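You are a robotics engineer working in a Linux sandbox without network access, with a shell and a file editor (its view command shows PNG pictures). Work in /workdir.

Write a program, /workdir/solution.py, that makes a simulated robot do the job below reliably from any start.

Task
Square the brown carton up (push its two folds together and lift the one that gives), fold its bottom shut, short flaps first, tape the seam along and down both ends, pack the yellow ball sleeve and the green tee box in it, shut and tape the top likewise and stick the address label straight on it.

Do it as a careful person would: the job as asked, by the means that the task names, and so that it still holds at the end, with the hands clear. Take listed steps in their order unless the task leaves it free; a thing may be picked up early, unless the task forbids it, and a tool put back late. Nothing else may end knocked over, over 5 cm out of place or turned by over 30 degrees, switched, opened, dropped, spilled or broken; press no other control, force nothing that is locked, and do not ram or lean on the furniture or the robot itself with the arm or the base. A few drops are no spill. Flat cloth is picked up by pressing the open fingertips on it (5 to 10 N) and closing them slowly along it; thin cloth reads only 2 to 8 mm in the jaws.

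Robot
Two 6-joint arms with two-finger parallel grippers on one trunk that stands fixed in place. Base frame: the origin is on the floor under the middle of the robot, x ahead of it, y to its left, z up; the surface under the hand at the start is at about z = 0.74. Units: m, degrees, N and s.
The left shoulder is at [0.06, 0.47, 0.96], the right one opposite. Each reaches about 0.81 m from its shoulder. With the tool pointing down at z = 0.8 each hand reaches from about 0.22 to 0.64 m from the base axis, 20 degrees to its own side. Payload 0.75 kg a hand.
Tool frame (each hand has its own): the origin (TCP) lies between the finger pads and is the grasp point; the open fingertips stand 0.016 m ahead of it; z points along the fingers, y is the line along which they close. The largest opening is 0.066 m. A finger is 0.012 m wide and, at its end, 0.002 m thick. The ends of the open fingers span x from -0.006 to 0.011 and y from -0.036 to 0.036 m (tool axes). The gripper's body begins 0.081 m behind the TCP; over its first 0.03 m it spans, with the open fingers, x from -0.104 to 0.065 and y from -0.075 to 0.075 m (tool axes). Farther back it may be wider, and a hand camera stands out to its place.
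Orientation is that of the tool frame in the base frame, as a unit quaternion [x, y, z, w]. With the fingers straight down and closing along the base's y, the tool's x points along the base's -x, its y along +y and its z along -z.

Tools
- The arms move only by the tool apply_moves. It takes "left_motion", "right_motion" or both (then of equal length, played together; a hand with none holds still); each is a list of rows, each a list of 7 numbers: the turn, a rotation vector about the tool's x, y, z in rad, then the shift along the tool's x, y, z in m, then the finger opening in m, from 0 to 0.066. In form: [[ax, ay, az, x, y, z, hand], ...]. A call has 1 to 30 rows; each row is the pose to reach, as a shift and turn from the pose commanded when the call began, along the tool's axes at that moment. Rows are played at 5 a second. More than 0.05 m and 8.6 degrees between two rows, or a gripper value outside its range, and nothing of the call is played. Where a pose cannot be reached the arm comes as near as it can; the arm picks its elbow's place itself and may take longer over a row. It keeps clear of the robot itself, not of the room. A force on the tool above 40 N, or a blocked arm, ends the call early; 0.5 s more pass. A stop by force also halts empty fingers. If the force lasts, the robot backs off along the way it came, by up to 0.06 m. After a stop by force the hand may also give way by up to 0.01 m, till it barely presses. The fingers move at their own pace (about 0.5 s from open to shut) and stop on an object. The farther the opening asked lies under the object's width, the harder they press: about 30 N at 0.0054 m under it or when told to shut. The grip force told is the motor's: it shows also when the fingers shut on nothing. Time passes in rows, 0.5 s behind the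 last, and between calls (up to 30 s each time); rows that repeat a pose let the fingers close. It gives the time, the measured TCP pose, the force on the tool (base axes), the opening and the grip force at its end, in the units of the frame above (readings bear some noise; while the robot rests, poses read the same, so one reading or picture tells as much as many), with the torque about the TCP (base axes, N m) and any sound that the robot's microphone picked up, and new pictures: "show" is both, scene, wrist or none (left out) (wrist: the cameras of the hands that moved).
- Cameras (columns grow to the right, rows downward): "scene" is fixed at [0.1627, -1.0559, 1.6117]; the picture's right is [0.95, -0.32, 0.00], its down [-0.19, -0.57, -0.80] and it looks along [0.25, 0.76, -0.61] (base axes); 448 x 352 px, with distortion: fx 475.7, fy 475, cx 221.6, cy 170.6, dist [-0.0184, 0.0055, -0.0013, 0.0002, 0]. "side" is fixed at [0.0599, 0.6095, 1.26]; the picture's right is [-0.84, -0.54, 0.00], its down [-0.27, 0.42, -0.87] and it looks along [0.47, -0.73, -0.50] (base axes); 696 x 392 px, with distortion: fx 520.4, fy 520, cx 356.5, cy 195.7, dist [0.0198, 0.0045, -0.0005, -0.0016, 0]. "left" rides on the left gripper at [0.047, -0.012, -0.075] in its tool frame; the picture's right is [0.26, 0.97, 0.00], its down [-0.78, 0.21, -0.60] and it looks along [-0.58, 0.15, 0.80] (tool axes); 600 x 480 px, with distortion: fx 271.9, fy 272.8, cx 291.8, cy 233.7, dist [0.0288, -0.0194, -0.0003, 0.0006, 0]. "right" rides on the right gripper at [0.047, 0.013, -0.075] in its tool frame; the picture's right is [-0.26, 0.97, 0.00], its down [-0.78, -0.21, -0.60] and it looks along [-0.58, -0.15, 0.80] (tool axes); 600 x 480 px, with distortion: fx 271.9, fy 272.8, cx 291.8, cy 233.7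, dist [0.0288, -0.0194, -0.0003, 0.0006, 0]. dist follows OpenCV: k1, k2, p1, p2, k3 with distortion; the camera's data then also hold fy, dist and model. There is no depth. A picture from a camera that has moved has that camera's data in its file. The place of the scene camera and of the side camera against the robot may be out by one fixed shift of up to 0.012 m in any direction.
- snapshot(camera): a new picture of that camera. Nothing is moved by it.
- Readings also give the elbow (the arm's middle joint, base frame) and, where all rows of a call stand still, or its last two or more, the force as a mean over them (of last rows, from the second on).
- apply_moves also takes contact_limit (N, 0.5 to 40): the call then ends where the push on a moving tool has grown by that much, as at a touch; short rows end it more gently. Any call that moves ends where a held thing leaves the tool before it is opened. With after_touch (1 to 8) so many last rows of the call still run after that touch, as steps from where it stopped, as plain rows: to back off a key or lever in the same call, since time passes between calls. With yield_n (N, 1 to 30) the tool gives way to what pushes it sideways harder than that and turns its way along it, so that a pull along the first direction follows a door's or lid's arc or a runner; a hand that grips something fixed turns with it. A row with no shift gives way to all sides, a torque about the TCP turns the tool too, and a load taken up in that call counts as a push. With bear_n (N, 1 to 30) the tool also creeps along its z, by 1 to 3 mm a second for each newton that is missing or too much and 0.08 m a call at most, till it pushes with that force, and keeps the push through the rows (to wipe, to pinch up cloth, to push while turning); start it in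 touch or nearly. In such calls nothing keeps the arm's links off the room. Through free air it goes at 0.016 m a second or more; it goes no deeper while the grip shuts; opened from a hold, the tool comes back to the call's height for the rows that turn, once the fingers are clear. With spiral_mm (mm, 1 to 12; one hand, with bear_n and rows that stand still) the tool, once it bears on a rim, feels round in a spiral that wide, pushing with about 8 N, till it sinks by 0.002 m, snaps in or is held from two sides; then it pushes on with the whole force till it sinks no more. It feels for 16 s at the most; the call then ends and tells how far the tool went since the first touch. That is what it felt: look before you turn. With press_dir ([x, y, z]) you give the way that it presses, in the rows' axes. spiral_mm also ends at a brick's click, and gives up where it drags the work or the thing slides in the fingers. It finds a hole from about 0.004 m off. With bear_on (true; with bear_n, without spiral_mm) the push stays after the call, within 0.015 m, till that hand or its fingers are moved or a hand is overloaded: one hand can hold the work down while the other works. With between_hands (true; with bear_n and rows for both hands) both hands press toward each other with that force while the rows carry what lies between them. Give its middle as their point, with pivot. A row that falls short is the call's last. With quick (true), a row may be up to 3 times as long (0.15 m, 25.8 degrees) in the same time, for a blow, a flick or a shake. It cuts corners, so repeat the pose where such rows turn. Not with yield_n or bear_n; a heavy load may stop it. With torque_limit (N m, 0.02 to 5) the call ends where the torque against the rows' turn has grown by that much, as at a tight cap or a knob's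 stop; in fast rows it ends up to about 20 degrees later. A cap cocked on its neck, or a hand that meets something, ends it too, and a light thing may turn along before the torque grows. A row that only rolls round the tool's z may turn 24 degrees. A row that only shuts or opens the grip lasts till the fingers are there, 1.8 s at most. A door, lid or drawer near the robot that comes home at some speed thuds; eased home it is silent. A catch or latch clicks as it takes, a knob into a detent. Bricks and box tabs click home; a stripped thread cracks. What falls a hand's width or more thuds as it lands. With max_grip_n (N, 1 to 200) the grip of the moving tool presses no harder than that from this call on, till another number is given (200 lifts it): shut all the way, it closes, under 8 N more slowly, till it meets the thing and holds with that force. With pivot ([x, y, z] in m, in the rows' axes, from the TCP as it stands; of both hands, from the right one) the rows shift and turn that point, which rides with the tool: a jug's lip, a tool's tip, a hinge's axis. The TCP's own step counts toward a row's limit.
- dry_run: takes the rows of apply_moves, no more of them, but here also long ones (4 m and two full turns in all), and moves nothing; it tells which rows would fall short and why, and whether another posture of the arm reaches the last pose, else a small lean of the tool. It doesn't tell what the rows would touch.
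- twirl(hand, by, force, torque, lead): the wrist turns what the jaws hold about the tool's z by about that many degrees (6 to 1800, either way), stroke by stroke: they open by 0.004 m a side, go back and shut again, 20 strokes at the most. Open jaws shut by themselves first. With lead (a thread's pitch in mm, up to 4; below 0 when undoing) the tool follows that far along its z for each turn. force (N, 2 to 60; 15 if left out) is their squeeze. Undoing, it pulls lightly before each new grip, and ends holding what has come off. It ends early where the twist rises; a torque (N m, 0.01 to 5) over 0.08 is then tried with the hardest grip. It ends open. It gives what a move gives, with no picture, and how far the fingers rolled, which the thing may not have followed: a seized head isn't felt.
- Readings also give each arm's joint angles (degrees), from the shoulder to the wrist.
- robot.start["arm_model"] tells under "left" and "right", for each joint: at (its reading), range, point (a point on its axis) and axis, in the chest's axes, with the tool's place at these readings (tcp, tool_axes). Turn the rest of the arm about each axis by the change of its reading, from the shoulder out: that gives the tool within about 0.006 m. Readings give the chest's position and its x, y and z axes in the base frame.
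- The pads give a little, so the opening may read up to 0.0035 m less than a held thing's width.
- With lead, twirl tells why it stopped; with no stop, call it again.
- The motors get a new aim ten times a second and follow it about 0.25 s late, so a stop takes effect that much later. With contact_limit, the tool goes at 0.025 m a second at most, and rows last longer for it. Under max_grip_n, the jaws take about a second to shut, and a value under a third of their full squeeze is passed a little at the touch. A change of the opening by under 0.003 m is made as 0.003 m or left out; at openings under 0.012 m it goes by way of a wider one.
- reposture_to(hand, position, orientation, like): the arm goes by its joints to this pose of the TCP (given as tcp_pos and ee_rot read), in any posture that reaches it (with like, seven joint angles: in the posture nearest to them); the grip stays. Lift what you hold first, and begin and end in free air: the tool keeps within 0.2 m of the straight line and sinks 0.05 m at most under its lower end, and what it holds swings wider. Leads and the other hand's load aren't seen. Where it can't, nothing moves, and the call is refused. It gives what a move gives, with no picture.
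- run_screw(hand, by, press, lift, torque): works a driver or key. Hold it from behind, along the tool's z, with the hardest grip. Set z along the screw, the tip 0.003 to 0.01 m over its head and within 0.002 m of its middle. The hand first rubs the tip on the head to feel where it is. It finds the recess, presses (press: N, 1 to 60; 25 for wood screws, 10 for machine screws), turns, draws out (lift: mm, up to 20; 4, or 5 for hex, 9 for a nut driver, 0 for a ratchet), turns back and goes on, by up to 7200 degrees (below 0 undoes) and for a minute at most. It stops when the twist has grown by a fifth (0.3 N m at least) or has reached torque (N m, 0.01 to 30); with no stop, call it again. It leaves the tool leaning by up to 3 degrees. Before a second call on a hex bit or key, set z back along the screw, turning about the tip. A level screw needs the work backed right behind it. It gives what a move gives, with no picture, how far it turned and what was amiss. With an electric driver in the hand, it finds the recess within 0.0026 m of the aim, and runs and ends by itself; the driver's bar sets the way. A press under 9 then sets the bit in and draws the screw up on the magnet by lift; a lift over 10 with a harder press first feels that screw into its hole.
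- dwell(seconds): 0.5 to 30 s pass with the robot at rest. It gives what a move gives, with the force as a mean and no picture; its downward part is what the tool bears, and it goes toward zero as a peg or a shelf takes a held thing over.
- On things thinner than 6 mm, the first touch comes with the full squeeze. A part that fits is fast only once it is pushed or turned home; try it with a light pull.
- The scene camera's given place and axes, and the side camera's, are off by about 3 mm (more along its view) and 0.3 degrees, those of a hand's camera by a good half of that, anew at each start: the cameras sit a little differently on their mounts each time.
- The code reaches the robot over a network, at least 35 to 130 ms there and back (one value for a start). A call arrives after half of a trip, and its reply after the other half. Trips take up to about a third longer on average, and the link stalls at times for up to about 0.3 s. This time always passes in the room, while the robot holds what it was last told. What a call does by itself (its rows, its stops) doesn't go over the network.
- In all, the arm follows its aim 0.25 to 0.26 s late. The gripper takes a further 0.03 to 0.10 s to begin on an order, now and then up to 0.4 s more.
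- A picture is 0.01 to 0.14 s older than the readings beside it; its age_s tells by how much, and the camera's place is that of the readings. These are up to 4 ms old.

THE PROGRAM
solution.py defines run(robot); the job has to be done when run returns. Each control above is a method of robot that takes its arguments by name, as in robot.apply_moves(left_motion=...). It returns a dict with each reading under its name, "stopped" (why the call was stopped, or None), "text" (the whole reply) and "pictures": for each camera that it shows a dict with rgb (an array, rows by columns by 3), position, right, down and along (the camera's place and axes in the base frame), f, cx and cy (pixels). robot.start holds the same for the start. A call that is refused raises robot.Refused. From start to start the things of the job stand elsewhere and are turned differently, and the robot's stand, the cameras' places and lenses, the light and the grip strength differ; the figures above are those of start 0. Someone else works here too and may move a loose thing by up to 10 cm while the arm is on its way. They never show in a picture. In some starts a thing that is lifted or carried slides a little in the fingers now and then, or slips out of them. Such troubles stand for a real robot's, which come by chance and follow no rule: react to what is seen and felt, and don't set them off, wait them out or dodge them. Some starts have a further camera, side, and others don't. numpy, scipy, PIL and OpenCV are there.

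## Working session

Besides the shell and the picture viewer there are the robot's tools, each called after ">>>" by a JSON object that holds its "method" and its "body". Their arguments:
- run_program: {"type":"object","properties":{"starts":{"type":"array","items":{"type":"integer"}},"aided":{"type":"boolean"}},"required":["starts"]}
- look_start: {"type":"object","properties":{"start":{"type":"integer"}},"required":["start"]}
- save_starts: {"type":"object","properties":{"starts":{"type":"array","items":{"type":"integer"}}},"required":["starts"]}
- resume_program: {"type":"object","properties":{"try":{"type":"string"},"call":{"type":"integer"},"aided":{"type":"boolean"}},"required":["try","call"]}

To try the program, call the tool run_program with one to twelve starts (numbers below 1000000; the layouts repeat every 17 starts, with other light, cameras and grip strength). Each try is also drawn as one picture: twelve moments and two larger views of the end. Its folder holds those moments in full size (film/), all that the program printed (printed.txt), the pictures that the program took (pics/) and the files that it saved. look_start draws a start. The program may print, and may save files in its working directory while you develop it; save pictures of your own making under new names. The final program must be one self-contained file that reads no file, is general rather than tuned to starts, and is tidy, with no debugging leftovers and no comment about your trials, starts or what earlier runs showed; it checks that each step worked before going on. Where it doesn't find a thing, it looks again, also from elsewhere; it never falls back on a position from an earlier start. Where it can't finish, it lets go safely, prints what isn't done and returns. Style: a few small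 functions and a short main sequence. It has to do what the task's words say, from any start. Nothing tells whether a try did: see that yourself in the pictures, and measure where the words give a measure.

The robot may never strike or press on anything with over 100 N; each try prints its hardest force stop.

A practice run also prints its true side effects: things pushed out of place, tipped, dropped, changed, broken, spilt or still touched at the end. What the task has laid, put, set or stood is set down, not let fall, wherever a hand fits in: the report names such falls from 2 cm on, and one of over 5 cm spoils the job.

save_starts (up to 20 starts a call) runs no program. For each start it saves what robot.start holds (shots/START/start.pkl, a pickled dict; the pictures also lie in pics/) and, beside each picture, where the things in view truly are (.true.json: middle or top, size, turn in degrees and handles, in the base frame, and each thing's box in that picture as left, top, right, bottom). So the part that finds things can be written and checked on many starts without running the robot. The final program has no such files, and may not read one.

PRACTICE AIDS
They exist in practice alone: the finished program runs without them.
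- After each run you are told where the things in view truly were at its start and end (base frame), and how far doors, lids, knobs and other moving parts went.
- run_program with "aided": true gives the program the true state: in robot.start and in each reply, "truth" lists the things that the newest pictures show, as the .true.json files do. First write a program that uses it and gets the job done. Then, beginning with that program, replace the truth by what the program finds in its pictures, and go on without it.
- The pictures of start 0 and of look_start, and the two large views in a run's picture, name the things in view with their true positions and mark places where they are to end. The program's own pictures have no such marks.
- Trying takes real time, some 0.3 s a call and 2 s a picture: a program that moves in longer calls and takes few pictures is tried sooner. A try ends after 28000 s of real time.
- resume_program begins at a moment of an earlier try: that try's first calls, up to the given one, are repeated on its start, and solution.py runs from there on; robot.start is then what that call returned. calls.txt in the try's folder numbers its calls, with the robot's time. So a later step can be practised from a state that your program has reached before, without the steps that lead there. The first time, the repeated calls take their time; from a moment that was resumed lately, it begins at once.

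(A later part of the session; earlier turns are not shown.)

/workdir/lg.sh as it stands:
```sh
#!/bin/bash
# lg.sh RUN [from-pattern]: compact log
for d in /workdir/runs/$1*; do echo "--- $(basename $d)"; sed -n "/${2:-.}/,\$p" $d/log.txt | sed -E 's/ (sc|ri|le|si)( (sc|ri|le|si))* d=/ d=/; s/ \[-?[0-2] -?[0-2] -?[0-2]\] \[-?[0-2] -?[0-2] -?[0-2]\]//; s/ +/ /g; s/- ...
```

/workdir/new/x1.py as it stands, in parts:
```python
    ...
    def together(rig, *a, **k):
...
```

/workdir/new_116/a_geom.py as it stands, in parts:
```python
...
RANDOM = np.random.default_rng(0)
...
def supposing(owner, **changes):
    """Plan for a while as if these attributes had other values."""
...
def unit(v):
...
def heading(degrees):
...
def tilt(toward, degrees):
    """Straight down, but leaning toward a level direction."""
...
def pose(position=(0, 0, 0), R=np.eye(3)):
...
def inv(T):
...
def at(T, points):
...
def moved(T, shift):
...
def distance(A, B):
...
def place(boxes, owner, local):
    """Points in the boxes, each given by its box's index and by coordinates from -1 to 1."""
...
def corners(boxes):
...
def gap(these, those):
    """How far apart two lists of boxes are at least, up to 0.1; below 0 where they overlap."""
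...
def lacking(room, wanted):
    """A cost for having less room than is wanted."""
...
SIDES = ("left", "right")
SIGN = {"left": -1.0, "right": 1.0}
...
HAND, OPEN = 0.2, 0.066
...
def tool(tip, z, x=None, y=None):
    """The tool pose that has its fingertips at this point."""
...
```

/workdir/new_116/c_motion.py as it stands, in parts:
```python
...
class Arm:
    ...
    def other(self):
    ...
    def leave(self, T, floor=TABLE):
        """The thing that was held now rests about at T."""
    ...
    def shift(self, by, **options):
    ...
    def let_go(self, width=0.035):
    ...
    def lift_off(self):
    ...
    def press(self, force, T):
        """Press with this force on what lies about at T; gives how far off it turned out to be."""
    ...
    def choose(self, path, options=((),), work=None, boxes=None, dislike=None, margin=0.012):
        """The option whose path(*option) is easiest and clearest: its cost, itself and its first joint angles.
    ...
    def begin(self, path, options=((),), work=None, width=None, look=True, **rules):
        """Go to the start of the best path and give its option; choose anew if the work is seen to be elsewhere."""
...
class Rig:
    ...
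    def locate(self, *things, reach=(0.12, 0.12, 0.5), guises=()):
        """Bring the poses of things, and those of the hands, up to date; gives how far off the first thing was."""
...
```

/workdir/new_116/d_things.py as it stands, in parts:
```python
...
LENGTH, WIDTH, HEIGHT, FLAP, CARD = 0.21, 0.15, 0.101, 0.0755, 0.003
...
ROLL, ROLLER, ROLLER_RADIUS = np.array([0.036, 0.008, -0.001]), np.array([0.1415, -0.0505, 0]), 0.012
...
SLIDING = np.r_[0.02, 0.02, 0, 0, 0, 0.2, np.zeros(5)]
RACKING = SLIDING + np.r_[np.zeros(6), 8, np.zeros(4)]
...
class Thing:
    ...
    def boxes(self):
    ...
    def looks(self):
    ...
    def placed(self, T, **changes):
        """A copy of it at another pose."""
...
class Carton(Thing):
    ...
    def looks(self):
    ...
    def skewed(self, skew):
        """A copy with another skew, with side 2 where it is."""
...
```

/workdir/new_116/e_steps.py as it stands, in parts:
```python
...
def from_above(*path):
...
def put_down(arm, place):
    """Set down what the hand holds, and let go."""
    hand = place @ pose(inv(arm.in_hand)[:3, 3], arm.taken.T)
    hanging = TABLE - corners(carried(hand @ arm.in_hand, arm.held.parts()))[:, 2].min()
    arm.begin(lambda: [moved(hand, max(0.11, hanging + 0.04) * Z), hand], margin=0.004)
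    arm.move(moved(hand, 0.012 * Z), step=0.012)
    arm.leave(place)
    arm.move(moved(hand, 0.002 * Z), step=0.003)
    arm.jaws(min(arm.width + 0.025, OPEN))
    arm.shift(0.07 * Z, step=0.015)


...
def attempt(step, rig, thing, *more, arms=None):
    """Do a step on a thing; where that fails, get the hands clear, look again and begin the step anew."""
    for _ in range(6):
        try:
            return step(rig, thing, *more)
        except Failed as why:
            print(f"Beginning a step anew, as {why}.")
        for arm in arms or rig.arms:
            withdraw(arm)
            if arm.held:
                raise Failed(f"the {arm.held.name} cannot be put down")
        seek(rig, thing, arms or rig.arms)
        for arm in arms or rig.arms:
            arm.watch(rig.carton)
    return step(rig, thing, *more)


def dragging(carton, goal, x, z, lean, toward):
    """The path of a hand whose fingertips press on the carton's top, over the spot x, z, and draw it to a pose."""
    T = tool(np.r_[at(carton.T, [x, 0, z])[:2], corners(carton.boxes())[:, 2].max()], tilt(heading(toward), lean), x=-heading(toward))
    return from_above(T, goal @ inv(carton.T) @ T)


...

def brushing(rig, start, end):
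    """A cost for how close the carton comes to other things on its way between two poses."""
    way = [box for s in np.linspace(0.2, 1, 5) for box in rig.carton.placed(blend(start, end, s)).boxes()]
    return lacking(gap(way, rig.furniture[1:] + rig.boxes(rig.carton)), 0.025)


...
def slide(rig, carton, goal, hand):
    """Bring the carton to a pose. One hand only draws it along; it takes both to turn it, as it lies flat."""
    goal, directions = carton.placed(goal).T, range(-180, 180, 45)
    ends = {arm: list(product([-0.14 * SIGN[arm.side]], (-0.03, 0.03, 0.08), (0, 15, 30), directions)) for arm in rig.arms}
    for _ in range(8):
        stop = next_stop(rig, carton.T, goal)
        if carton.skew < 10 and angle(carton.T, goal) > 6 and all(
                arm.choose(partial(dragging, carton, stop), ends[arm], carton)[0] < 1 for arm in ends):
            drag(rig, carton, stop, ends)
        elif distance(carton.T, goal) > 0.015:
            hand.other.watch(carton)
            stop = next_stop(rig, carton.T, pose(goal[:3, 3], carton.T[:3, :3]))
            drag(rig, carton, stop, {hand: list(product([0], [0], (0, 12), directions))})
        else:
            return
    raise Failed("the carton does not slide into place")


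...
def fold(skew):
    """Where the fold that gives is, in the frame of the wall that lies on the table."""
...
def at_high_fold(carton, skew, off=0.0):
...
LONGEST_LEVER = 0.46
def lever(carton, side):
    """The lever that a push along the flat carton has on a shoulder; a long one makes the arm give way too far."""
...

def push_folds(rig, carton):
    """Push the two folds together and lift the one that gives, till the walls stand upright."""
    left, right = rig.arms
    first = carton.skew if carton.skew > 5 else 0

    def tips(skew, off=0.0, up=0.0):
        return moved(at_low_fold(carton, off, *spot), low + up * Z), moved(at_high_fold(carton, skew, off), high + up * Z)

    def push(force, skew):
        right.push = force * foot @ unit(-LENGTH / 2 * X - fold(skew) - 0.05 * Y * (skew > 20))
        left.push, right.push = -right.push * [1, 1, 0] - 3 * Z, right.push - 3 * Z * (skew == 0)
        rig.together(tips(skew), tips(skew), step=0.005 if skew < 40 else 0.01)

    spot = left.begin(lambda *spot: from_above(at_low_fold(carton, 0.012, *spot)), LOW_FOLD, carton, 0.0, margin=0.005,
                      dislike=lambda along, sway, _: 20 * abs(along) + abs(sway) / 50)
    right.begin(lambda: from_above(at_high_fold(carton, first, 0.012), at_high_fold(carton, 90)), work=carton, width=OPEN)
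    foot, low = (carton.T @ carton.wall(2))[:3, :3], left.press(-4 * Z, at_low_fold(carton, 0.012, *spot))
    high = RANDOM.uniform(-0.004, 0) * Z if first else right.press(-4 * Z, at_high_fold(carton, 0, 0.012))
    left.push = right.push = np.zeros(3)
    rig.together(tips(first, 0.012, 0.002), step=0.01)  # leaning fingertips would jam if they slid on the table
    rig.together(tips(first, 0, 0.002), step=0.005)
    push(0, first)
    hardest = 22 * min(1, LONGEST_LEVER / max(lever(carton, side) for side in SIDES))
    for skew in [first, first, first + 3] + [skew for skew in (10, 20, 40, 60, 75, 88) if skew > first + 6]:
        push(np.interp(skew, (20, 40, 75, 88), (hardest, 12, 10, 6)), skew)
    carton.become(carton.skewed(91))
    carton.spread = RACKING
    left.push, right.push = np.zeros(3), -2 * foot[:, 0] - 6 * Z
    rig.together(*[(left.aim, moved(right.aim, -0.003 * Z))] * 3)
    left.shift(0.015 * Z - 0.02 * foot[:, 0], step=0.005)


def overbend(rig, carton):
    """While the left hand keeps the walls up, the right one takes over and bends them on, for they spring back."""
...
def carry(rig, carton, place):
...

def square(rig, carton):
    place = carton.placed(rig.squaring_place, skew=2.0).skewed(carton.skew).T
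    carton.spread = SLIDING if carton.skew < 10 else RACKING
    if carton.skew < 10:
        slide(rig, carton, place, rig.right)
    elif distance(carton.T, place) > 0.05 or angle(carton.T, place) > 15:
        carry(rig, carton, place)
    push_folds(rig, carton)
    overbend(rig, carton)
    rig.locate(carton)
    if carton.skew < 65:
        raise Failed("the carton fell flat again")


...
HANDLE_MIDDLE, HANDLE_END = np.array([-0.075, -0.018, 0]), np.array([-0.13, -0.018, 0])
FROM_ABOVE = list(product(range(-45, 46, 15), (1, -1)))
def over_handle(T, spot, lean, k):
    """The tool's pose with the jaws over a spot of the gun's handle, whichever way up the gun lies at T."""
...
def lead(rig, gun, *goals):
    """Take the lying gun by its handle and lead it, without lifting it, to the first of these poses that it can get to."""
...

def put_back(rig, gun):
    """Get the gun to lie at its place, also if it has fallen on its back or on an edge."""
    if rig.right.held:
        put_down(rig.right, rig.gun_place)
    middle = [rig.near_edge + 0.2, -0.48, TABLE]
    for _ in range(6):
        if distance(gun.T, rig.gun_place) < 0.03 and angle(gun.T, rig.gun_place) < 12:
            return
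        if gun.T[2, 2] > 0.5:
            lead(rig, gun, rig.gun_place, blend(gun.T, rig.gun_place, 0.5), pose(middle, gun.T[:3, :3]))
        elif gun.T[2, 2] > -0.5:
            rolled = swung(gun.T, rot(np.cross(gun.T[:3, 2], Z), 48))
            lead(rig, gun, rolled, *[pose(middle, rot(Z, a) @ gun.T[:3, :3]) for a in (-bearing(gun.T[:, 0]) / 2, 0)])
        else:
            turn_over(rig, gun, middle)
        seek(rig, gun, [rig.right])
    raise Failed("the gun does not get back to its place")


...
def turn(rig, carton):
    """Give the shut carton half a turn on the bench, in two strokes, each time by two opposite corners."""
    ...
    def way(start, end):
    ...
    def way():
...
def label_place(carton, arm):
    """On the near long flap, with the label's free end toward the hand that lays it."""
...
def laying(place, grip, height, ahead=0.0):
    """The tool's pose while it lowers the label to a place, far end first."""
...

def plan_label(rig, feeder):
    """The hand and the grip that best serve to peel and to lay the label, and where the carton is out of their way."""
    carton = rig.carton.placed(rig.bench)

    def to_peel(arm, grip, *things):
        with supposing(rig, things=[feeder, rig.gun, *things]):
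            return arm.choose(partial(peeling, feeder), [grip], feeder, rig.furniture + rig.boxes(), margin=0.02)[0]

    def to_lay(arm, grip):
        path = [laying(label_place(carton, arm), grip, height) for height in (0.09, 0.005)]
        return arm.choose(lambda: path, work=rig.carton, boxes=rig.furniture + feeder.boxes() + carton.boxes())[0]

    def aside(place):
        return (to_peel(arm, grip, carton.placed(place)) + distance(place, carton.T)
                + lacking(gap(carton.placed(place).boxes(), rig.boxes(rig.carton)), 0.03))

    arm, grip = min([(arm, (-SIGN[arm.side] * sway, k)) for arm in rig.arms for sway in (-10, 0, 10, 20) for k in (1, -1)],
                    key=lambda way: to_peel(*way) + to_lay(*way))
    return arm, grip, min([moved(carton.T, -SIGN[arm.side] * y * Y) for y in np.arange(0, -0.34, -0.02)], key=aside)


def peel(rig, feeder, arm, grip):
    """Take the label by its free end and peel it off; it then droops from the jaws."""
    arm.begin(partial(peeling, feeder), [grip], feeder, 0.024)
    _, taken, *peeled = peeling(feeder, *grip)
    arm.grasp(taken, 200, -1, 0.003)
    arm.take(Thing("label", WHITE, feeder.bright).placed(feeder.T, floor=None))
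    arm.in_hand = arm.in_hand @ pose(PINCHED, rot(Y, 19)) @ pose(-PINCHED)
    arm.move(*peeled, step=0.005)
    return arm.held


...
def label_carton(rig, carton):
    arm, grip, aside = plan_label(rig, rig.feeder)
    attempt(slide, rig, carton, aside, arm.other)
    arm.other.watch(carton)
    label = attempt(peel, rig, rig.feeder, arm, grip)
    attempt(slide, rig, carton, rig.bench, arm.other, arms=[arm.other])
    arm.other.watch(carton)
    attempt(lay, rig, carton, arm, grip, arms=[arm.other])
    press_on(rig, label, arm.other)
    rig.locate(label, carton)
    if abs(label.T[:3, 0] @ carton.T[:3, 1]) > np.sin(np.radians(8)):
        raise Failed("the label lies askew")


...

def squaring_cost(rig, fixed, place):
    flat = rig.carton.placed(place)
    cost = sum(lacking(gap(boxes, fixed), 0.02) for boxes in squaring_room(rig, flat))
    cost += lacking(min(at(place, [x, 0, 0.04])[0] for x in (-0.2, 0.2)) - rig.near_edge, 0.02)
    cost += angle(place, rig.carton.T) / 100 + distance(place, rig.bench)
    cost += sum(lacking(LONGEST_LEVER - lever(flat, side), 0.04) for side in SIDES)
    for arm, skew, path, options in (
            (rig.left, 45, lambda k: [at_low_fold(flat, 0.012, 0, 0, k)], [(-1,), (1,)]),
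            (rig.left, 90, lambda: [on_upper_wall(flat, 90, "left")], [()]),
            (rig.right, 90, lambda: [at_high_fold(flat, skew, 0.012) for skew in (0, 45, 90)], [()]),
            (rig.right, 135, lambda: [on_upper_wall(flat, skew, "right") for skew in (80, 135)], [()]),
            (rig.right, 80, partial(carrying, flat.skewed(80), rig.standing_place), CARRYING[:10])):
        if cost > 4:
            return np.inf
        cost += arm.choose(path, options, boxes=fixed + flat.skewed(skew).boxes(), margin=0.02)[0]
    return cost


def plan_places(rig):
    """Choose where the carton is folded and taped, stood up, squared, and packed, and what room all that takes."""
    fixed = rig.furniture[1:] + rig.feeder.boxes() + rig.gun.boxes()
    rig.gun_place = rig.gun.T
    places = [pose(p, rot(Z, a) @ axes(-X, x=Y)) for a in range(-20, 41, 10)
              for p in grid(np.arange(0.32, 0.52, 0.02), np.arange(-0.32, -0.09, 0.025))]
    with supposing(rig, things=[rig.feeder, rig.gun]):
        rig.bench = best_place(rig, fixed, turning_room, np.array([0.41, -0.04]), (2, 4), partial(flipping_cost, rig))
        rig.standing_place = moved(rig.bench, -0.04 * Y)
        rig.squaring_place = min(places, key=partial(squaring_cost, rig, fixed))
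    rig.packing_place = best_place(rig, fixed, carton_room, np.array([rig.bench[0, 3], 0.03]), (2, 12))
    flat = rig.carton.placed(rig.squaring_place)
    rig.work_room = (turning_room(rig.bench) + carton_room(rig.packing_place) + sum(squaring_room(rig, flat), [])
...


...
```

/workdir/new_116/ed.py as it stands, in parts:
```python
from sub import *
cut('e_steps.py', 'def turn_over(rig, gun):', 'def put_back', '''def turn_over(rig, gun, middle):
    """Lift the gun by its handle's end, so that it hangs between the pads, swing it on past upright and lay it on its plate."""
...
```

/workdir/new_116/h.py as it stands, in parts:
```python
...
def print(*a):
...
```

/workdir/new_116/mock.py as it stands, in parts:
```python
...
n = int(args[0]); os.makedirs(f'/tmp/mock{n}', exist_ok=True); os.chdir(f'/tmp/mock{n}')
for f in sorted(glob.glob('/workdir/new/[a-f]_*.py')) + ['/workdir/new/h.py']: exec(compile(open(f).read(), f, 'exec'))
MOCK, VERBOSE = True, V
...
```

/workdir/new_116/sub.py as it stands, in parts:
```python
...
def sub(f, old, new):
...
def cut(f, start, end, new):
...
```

```bash
cd /workdir/new; cat sub.py; cat > /tmp/e.py <<'EOF'
import sys; sys.path.insert(0, '/workdir/new')
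from sub import *
f = 'e_steps.py'
cut(f, 'def dragging(', 'def brushing(', '''def dragging(thing, goal, x, z, lean, toward):
    """The path of a hand whose fingertips press on a thing's top, over the spot x, z, and draw it to a pose."""
    T = tool(np.r_[at(thing.T, [x, 0, z])[:2], corners(thing.looks())[:, 2].max()], tilt(heading(toward), lean), x=-heading(toward))
    return from_above(T, goal @ inv(thing.T) @ T)


def touches(x, zs=(0,)):
    return list(product([x], zs, (0, 15, 30), range(-180, 180, 45)))


def drag(rig, thing, goal, spots):
    """Draw a thing toward a pose, with each of the hands on the best of its spots.

    The fingertips of a single hand draw best open and side by side; those of two hands are shut, so that it can turn.
    Chance has a say in the choice, so that fingertips that slip are set on another way the next time."""
    def dislike(_, z, lean, toward):
        return z + lean / 60 + RANDOM.uniform(0, 0.2) + 3 * (len(spots) == 1) * abs(heading(toward + 90) @ (goal - thing.T)[:3, 3])

    path, ends = partial(dragging, thing, goal), []
    for arm, option in [(arm, arm.begin(path, spots[arm], thing, OPEN * (len(spots) == 1), dislike=dislike)) for arm in spots]:
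        _, start, end = path(*option)
        ends.append(moved(end, arm.press(-7 * Z, start)))
        arm.push = arm.push + 3 * (end - start)[:3, 3] / max(distance(start, end), 0.02)
    rig.together(ends, arms=spots, step=0.01)
    thing.T = goal
    for arm in spots:
        arm.lift_off()
    rig.locate(thing, reach=(0.05, 0.05, 0.4))


''')
sub(f, '''    goal, directions = carton.placed(goal).T, range(-180, 180, 45)
    ends = {arm: list(product([-0.14 * SIGN[arm.side]], (-0.03, 0.03, 0.08), (0, 15, 30), directions)) for arm in rig.arms}
''', '''    goal, ends = carton.placed(goal).T, {arm: touches(-0.14 * SIGN[arm.side], (-0.03, 0.03, 0.08)) for arm in rig.arms}
''')
sub(f, "{hand: list(product([0], [0], (0, 12), directions))}", "{hand: touches(0)}")
sub(f, "moved(at_high_fold(carton, skew, off), high + up * Z)", "moved(at_high_fold(carton, skew, off), high)")
sub(f, '''    def push(force, skew):
        right.push = force * foot @ unit(-LENGTH / 2 * X - fold(skew) - 0.05 * Y * (skew > 20))
        left.push, right.push = -right.push * [1, 1, 0] - 3 * Z, right.push - 3 * Z * (skew == 0)
        rig.together(tips(skew), tips(skew), step=0.005 if skew < 40 else 0.01)
''', '''    def push(force, skew, rows=2):
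        right.push = force * foot @ unit(-LENGTH / 2 * X - fold(skew) - 0.05 * Y * (skew > 20))
        left.push = -right.push * [1, 1, 0] - 3 * Z
        rig.together(*[tips(skew)] * rows, step=0.005 if skew < 40 else 0.01)
''')
sub(f, '''    high = RANDOM.uniform(-0.004, 0) * Z if first else right.press(-4 * Z, at_high_fold(carton, 0, 0.012))
''', '''    high = RANDOM.uniform(0.002, 0.004) * Z + (-0.005 * Z if first else right.press(-4 * Z, at_high_fold(carton, 0, 0.012)))
''')
sub(f, '''    hardest = 22 * min(1, LONGEST_LEVER / max(lever(carton, side) for side in SIDES))
    for skew in [first, first, first + 3] + [skew for skew in (10, 20, 40, 60, 75, 88) if skew > first + 6]:
''', '''    hardest = RANDOM.uniform(17, 21) * min(1, LONGEST_LEVER / max(lever(carton, side) for side in SIDES))
    push(hardest if first < 20 else 8, first, 5)
    for skew in [first, first + 3] + [skew for skew in (10, 20, 40, 60, 75, 88) if skew > first + 6]:
''')
sub(f, '''    left.shift(0.015 * Z - 0.02 * foot[:, 0], step=0.005)
''', '''    left.shift(0.015 * Z - 0.02 * foot[:, 0], step=0.005)
    with suppress(Failed):
        left.shift(0.15 * Z - 0.02 * foot[:, 0])
''')
cut(f, 'def square(', '    push_folds(rig, carton)\n', '''def awkward(rig, carton):
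    """Whether the half open carton is much harder to square where it lies than at its place."""
    with supposing(rig, things=[thing for thing in rig.things if thing is not carton]):
        return squaring_cost(rig, carton.skewed(2.0).T) > squaring_cost(rig, rig.squaring_place) + 1.5


def square(rig, carton):
    carton.spread = SLIDING if carton.skew < 10 else RACKING
    if carton.skew < 10:
        slide(rig, carton, rig.squaring_place, rig.right)
    elif awkward(rig, carton):
        carry(rig, carton, carton.placed(moved(rig.squaring_place, 0.02 * X), skew=2.0).skewed(carton.skew).T)
''')
sub(f, '''    arm.leave(place)
    arm.let_go()


def awkward''', '''    arm.leave(place)
    arm.let_go(0.05)


def awkward''')
sub(f, '''def squaring_cost(rig, fixed, place):
    flat = rig.carton.placed(place)
''', '''def squaring_cost(rig, place):
    flat, fixed = rig.carton.placed(place, skew=2.0), rig.furniture[1:] + rig.boxes()
''')
sub(f, "partial(squaring_cost, rig, fixed))", "partial(squaring_cost, rig))")
sub(f, '''def put_back(rig, gun):
''', '''def cornered(rig, gun):
    """Whether the hand has no room over the gun's handle."""
    spot = HANDLE_MIDDLE if gun.T[2, 2] > -0.5 else HANDLE_END
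    return rig.right.choose(lambda *grip: from_above(over_handle(gun.T, spot, *grip)), FROM_ABOVE, gun, margin=0.004)[0] > 2


def put_back(rig, gun):
''')
sub(f, '''        if gun.T[2, 2] > 0.5:
            lead(''', '''        if cornered(rig, gun):
            drag(rig, gun, moved(gun.T, 0.08 * unit((middle - gun.T[:3, 3]) * [1, 1, 0])), {rig.right: touches(ROLL[0])})
        elif gun.T[2, 2] > 0.5:
            lead(''')
cut(f, 'def plan_label(', 'def peel(', '''def plan_label(rig, carton, feeder):
    """The hand and the grip that best serve to peel and to lay the label, and where the carton is out of their way."""
    def to_peel(arm, grip, *things):
        with supposing(rig, things=[feeder, rig.gun, *things]):
            return arm.choose(partial(peeling, feeder), [grip], feeder, rig.furniture + rig.boxes(), margin=0.02)[0]

    def to_lay(arm, grip):
        path = [laying(label_place(carton, arm), grip, height) for height in (0.09, 0.005)]
        return arm.choose(lambda: path, work=carton, boxes=rig.furniture + rig.boxes())[0]

    def labour(arm, grip, aside):
        cost = to_peel(arm, grip, carton.placed(aside)) + to_lay(arm, grip)
        if distance(aside, carton.T) > 0.01:
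            cost += 0.3 * arm.other.choose(partial(dragging, carton, aside), touches(0), carton, rig.furniture)[0]
        return cost + distance(aside, carton.T) + lacking(gap(carton.placed(aside).boxes(), rig.boxes(carton)), 0.03)

    plans = []
    for arm in rig.arms:
        grip = min(product(-SIGN[arm.side] * np.arange(-10, 21, 10), (1, -1)), key=lambda grip: to_peel(arm, grip) + to_lay(arm, grip))
        plans += [(arm, grip, moved(carton.T, SIGN[arm.side] * y * Y)) for y in np.arange(0, 0.34, 0.02)]
    return min(plans, key=lambda plan: labour(*plan))


''')
sub(f, '''    arm, grip, aside = plan_label(rig, rig.feeder)
''', '''    (arm, grip, aside), place = plan_label(rig, carton, rig.feeder), carton.T
''')
sub(f, "attempt(slide, rig, carton, rig.bench, arm.other, arms=[arm.other])", "attempt(slide, rig, carton, place, arm.other, arms=[arm.other])")
EOF
python3 /tmp/e.py; sed -n '/^class Carton/,/^class Cuboid/p' d_things.py; cat mock.py
```

```text
"""sub(file, old, new) for quick edits."""
def sub(f, old, new):
    s = open(f).read()
    assert s.count(old) == 1, (s.count(old), old)
    open(f, 'w').write(s.replace(old, new))
def cut(f, start, end, new):
    s = open(f).read()
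    assert s.count(start) == 1, (s.count(start), start)
    a = s.index(start); b = s.index(end, a)
    open(f, 'w').write(s[:a] + new + s[b:])
class Carton(Thing):
    """Its frame has x along the seam and z toward the upper flaps. Sides 0 and 1 are its ends (+x, -x), 2 and 3 its
    long sides (+y, -y). `skew` is the angle between its walls; a flap's fold is 0 when open and 90 when shut."""

    def __init__(self):
        super().__init__("carton", BROWN, [])
        self.T, self.skew, self.upper, self.lower = pose(R=axes(-X, x=Y)), 2.0, np.zeros(4), np.zeros(4)

    def wall(self, side):
        """A frame at the middle of a wall's inner face, with x along it and y inward."""
        across = heading(self.skew)
        middle = (LENGTH * X, -LENGTH * X, WIDTH * across, -WIDTH * across)[side] / 2
        return pose(middle, rot(Z, (self.skew, self.skew + 180, 180, 0)[side]))

    def crease(self, side, fold=0.0, up=1):
        """A flap's frame, with x along its crease, z toward its end and y to its inner side."""
        return self.wall(side) @ pose(up * (HEIGHT / 2 - 0.004 * (side < 2)) * Z, rot(Y, 90 - 90 * up) @ rot(X, -fold))

    def flap(self, side, fold=None):
        """An upper flap's frame in the room."""
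        return self.T @ self.crease(side, self.upper[side] if fold is None else fold)

    def parts(self, but=None):
        out = []
        for side, half in enumerate((WIDTH / 2, WIDTH / 2, LENGTH / 2, LENGTH / 2)):
            flap = [block([0.004 * (side < 2) - half, -CARD, 0], [half - 0.004 * (side < 2), 0, FLAP])]
            out += carried(self.wall(side), [block([-half, -CARD, -HEIGHT / 2], [half, 0, HEIGHT / 2])])
            out += carried(self.crease(side, self.lower[side], -1), flap)
            out += carried(self.crease(side, self.upper[side]), flap * (side != but))
        return out

    def looks(self):
        return self.boxes()

    def varied(self, x):
        return super().varied(x, skew=self.skew + x[6], upper=self.upper + x[7:])

    def guises(self):
        if self.lower.any() or self.upper.max() > 12:
            return []
        lying = [self.placed(pose(self.T[:3, 3], axes(-X, x=Y)), skew=skew, upper=np.zeros(4)) for skew in (2.0, 45.0, 80.0)]
        return lying + [self.placed(standing(*self.T[:2, 3]), skew=skew) for skew in (80.0, 100.0)]

    def skewed(self, skew):
        """A copy with another skew, with side 2 where it is."""
        return self.placed(self.T @ pose(WIDTH / 2 * (heading(self.skew) - heading(skew))), skew=skew)


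class Cuboid(Thing):
"""mock.py [-v] layouts...: kinematics-only run of the code base."""
import sys, os, pickle, glob, time, subprocess
V = '-v' in sys.argv; args = [a for a in sys.argv[1:] if a != '-v']
if len(args) > 1:
    from concurrent.futures import ThreadPoolExecutor
    for o in ThreadPoolExecutor(2).map(lambda a: subprocess.run([sys.executable, __file__, a] + ['-v'] * V, capture_output=True, text=True, env=dict(os.environ, OMP_NUM_THREADS='1', OPENBLAS_NUM_THREADS='1')), args): print(o.stdout + o.stderr[-800:], end='', flush=True)
    sys.exit()
n = int(args[0]); os.makedirs(f'/tmp/mock{n}', exist_ok=True); os.chdir(f'/tmp/mock{n}')
for f in sorted(glob.glob('/workdir/new/[a-f]_*.py')) + ['/workdir/new/h.py']: exec(compile(open(f).read(), f, 'exec'))
MOCK, VERBOSE = True, V
st = pickle.load(open(f'/workdir/shots/{n}/start.pkl', 'rb'))
class R:
    class Refused(Exception): pass
    def __init__(s): s.start = st; s.s = dict(st, stopped=None, text=''); s.q = {h: np.radians(np.delete(st[h + '_joint angles'], 2)) for h in SIDES}
    def out(s, dt):
        s.s = dict(s.s, time=s.s['time'] + dt, **{h + '_joint angles': np.insert(np.degrees(q), 2, 0) for h, q in s.q.items()}); return s.s
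    def apply_moves(s, **k):
        for h in SIDES:
            if h + '_motion' in k:
                c = Chain(h); T = c.forward(s.q[h]); rows = k[h + '_motion']
                s.q[h] = c.follow(s.q[h], [T @ pose(w[3:6], turned(w[:3])) for w in rows])[-1]; s.s[h + '_width'] = rows[-1][6] or (0.006 if k.get('max_grip_n') == 10 else getattr(s, 'w', 0))
        return s.out(0.5 + len(rows) / 5)
    def reposture_to(s, hand, position, orientation, like): s.q[hand] = np.radians(np.delete(like, 2)); return s.out(2)
    def dwell(s, seconds): return s.out(seconds)
robot = R()
Chain.lag = lambda *a: 0
NOISE = float(os.environ.get('NOISE', 0)); rng = np.random.default_rng(int(os.environ.get('SEED', 0)) * 100 + n)
def _loc(rig, *things, **k):
    if not NOISE: return 0.0
    t = things[0]
    if t.floor and not any(a.push.any() for a in rig.arms):
        t.T = swung(moved(t.T, NOISE * np.r_[np.clip(rng.normal(0, 0.005, 2), -0.009, 0.009), 0]), rot(Z, NOISE * rng.normal(0, 1.2) + 1e-9))
        if t.name == 'carton' and t.T[2, 2] > 0.9 and t.spread[7]:
            t.upper = np.where(t.upper < 8, np.clip(rng.normal(1, 3, 4) * NOISE, -6, 7), t.upper)
    return 0.0
Rig.locate = _loc
Rig.redder = lambda *a: float(sys._getframe(2).f_code.co_name != "flip")
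_grasp0 = Arm.grasp
def _mg(arm, T, force, least, most):
    robot.w = max((least + most) / 2, 0); _grasp0(arm, T, force, least, most); robot.w = 0
Arm.grasp = _mg
def look_round(rig):
    Ts, (rig.near_edge, rig.left_end), rig.furniture = pickle.load(open('/workdir/new/layouts.pkl', 'rb'))[n]
    things = [Carton(), Cuboid("ball sleeve", YELLOW, 0.135, 0.046, 0.046), Cuboid("tee box", GREEN, 0.095, 0.05, 0.03), label_feeder(), Gun()]
    rig.carton, rig.sleeve, rig.tees, rig.feeder, rig.gun = rig.things = [t.placed(T) for t, T in zip(things, Ts)]
    for a in rig.arms: a.repose(HOME)
_route = Arm.route
def _rt(arm, q):
    r = _route(arm, q)
    if len(r) > 1 and arm.held and arm.held.mass: print('  detour with gun', where(('_rt', 'travel')), len(r))
    return r
Arm.route = _rt
run(robot)
builtins.print(f'--- layout {n}\n' + ''.join(l for l in open('log.txt') if V or not l.startswith(('==', '   ', 'edges')) or l.startswith(('    ', '   why'))), end='')
```

```bash
cd /workdir/new; grep -c 'def awkward\|def cornered\|def touches' e_steps.py; NOISE=1 timeout 570 python3 mock.py 5 0 1 2 3 4 6 7 8 9 2>&1 | cut -c1-170
```

```text
3
--- layout 5
places [360 -140] [330 30] [360 -220] 100 [498 251] -1 [492 346] 0
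  r stand_up/carry cost 1.35 (22 -10 1) [106   1 154 -82  70  67]
DONE #611 t=1067 cpu=53
--- layout 0
places [400 -60] [380 30] [360 -120] 90 [491 337] -180 [544 247] 0
  l slide/drag cost 1.34 (0.14 0.08 30 -45) [ 65  53  56 -14  44  28]
DONE #619 t=1069 cpu=53
--- layout 1
places [370 -50] [370 30] [400 -120] 100 [581 280] 46 [483 345] -179
  detour with gun put_back/put_down 2
  detour with gun put_back/put_down 2
DONE #637 t=1128 cpu=58
--- layout 2
places [410 -60] [410 30] [420 -95] 90 [481 409] -179 [607 435] -90
  l pack/pick cost 1.34 (1 29 180) [ 10  19 114 -16  19  25]
DONE #603 t=1048 cpu=57
--- layout 3
places [410 -40] [410 30] [420 -95] 100 [487 338] 180 [548 252] -0
DONE #631 t=1095 cpu=57
--- layout 4
places [410 -40] [410 30] [400 -95] 90 [493 392] 180 [551 281] -178
  l pack/pick cost 1.14 (1 29 180) [ 12  21 110 -16  21  25]
DONE #614 t=1072 cpu=56
--- layout 6
   why: 20 of 42 options have postures
   why: 0.34 (-0.5 30 0 0.02) body label feeder 9 front tee box 8 front label feeder -3 front furniture0 5
   why: 0.34 (0.5 -30 180 0.02) body label feeder 9 front tee box 8 front label feeder -3 front furniture0 5
  l park/pick cost 1.75 (-0.5 45 0 0.02) [  32   52   65   51   64 -103]
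places [360 -40] [360 30] [360 -195] 90 [519 315] 2 [553 221] -1
DONE #625 t=1085 cpu=59
--- layout 7
places [410 -40] [410 30] [380 -170] 80 [486 398] 179 [547 312] -180
  l pack/pick cost 1.31 (1 29 180) [ 11  20 113 -14  19  22]
DONE #595 t=1030 cpu=53
--- layout 8
places [410 -40] [410 30] [420 -95] 100 [488 331] -0 [557 224] 135
  l slide/drag cost 1.12 (0.14 0.03 30 -45) [ 67  53  56 -16  44  31]
DONE #613 t=1066 cpu=58
--- layout 9
places [370 -50] [370 30] [400 -95] 110 [516 301] -178 [493 406] -1
  l slide/drag cost 1.15 (0.14 -0.03 30 -45) [ 61  53  55 -12  43  22]
DONE #599 t=1042 cpu=55
```

```bash
cd /workdir/new; cat > x1.py <<'EOF'


def job(rig):
    attempt(take_gun, rig, rig.gun, arms=[rig.right])
    put_back(rig, rig.gun)
    print("OK")
EOF
python3 mk.py 117_start101 @725 x1.py; (NOISE=1 timeout 560 python3 mock.py 10 11 12 13 14 15 16 2>&1 | cut -c1-170 | grep -v '^places\|cost 1\.[1-4]')
```

```text
--- layout 10
  detour with gun put_back/put_down 2
DONE #601 t=1054 cpu=67
--- layout 11
DONE #589 t=1019 cpu=65
--- layout 12
DONE #610 t=1065 cpu=69
--- layout 13
DONE #636 t=1121 cpu=72
--- layout 14
DONE #624 t=1085 cpu=66
--- layout 15
  l park/pick cost 1.59 (-0.5 30 180 0.02) [ 40  58  47  31  70 -84]
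   why: 8 of 20 options have postures
   why: 0.11 (35 -65 1) body carton -16 front carton -15
   why: 0.15 (22 -65 1) body carton -17 front carton -12
  r stand_up/carry cost 1.92 (22 -35 1) [  78   12  141 -126   54   81]
DONE #631 t=1106 cpu=61
--- layout 16
   why: 1 of 2 options have postures
   why: 0.34 (1 20 180) body carton 1 front tee box 8 front furniture0 11
   why: 0.64 (1 20 180) body carton 1 front tee box 8 front furniture0 11
  l pack/pick cost 2.56 (1 20 180) [ 28  52  55  19  65 -69]
DONE #633 t=1116 cpu=70
```

>>> {"method": "resume_program", "body": {"try": "runs/117_start101", "call": 725, "aided": true}}

```text
start 101: the program ran to its end; ended at 1844 s after 943 calls; force stops 0; side effects: mail carton back bottom is still touched; mail carton front bottom is still touched; picture: runs/122_start101/film.png
truly, at the start (base frame, m): brown carton middle [0.383, -0.335, 0.742], turned -61.0 degrees; yellow ball sleeve middle [0.389, 0.079, 0.763], turned -120.0 degrees; brown carton inside top [0.344, -0.357, 0.818], turned -61.0 degrees; green tee box middle [0.513, -0.139, 0.755], turned 81.0 degrees; address label middle [0.604, -0.1, 0.815], turned -81.0 degrees; brown carton back wall middle [0.456, -0.466, 0.751], turned to 178.0 degrees (shut 90.0, open 0.0); brown carton back bottom flap middle [0.378, -0.509, 0.751], turned to 0.0 degrees (shut 90.0, open 0.0); brown carton right wall middle [0.47, -0.493, 0.744], turned to 2.0 degrees (shut 90.0, open 0.0); brown carton right bottom flap middle [0.396, -0.534, 0.744], turned to -0.0 degrees (shut 90.0, open 0.0); brown carton front bottom flap middle [0.305, -0.378, 0.742], turned to 0.0 degrees (shut 90.0, open 0.0); brown carton left wall middle [0.369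, -0.309, 0.748], turned to 2.0 degrees (shut 90.0, open 0.0); brown carton left bottom flap middle [0.294, -0.35, 0.748], turned to 0.0 degrees (shut 90.0, open 0.0); brown carton back top flap middle [0.533, -0.424, 0.751], turned to 0.0 degrees (shut 90.0, open 0.0); brown carton front top flap middle [0.461, -0.292, 0.742], turned to 0.0 degrees (shut 90.0, open 0.0); brown carton left top flap middle [0.443, -0.268, 0.748], turned to 0.0 degrees (shut 90.0, open 0.0); red tape gun middle [0.474, -0.674, 0.769], turned -13.0 degrees
truly, at the end (base frame, m): brown carton middle [0.479, -0.047, 0.866], turned 88.0 degrees; yellow ball sleeve middle [0.546, 0.25, 0.763], turned 0.0 degrees; brown carton inside top [0.402, -0.044, 0.911], turned 88.0 degrees; green tee box middle [0.546, 0.159, 0.755], turned 90.0 degrees; address label middle [0.604, -0.1, 0.815], turned -81.0 degrees; brown carton right bottom flap middle [0.405, 0.025, 0.91], turned to 95.0 degrees (shut 90.0, open 0.0); brown carton right wall middle [0.406, 0.063, 0.866], turned to 89.9 degrees (shut 90.0, open 0.0); brown carton back bottom flap middle [0.363, -0.042, 0.918], turned to 88.5 degrees (shut 90.0, open 0.0); brown carton front bottom flap middle [0.44, -0.045, 0.918], turned to 88.8 degrees (shut 90.0, open 0.0); brown carton back wall middle [0.325, -0.041, 0.866], turned to 90.1 degrees (shut 90.0, open 0.0); brown carton left bottom flap middle [0.399, -0.112, 0.913], turned to 89.6 degrees (shut 90.0, open 0.0); brown carton right top flap middle [0.406, 0.063, 0.782], turned to -0.0 degrees (shut 90.0, open 0.0); brown carton back top flap middle [0.325, -0.041, 0.778], turned to 0.3 degrees (shut 90.0, open 0.0); brown carton front top flap middle [0.478, -0.047, 0.778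], turned to 1.0 degrees (shut 90.0, open 0.0); brown carton left wall middle [0.397, -0.15, 0.866], turned to 89.9 degrees (shut 90.0, open 0.0); brown carton left top flap middle [0.397, -0.15, 0.782], turned to -0.0 degrees (shut 90.0, open 0.0)
truly, parts that move: brown carton back wall turns from 90 (shut) to 0 (open) degrees: 178 at the start, 46.7 to 178 on the way, 90.1 at the end; brown carton back bottom flap turns from 90 (shut) to 0 (open) degrees: 0 at the start, -2.3 to 90.3 on the way, 88.5 at the end; brown carton right wall turns from 90 (shut) to 0 (open) degrees: 2 at the start, 2 to 133.3 on the way, 89.9 at the end; brown carton right bottom flap turns from 90 (shut) to 0 (open) degrees: -0 at the start, -0.2 to 172 on the way, 95 at the end; brown carton front bottom flap turns from 90 (shut) to 0 (open) degrees: 0 at the start, -1.1 to 90.3 on the way, 88.8 at the end; brown carton left wall turns from 90 (shut) to 0 (open) degrees: 2 at the start, 2 to 133.3 on the way, 89.9 at the end; brown carton left bottom flap turns from 90 (shut) to 0 (open) degrees: 0 at the start, -1.4 to 102.8 on the way, 89.6 at the end; brown carton back top flap turns from 90 (shut) to 0 (open) degrees: 0 at the start, -2 to 1.4 on the way, 0.3 at the end
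```

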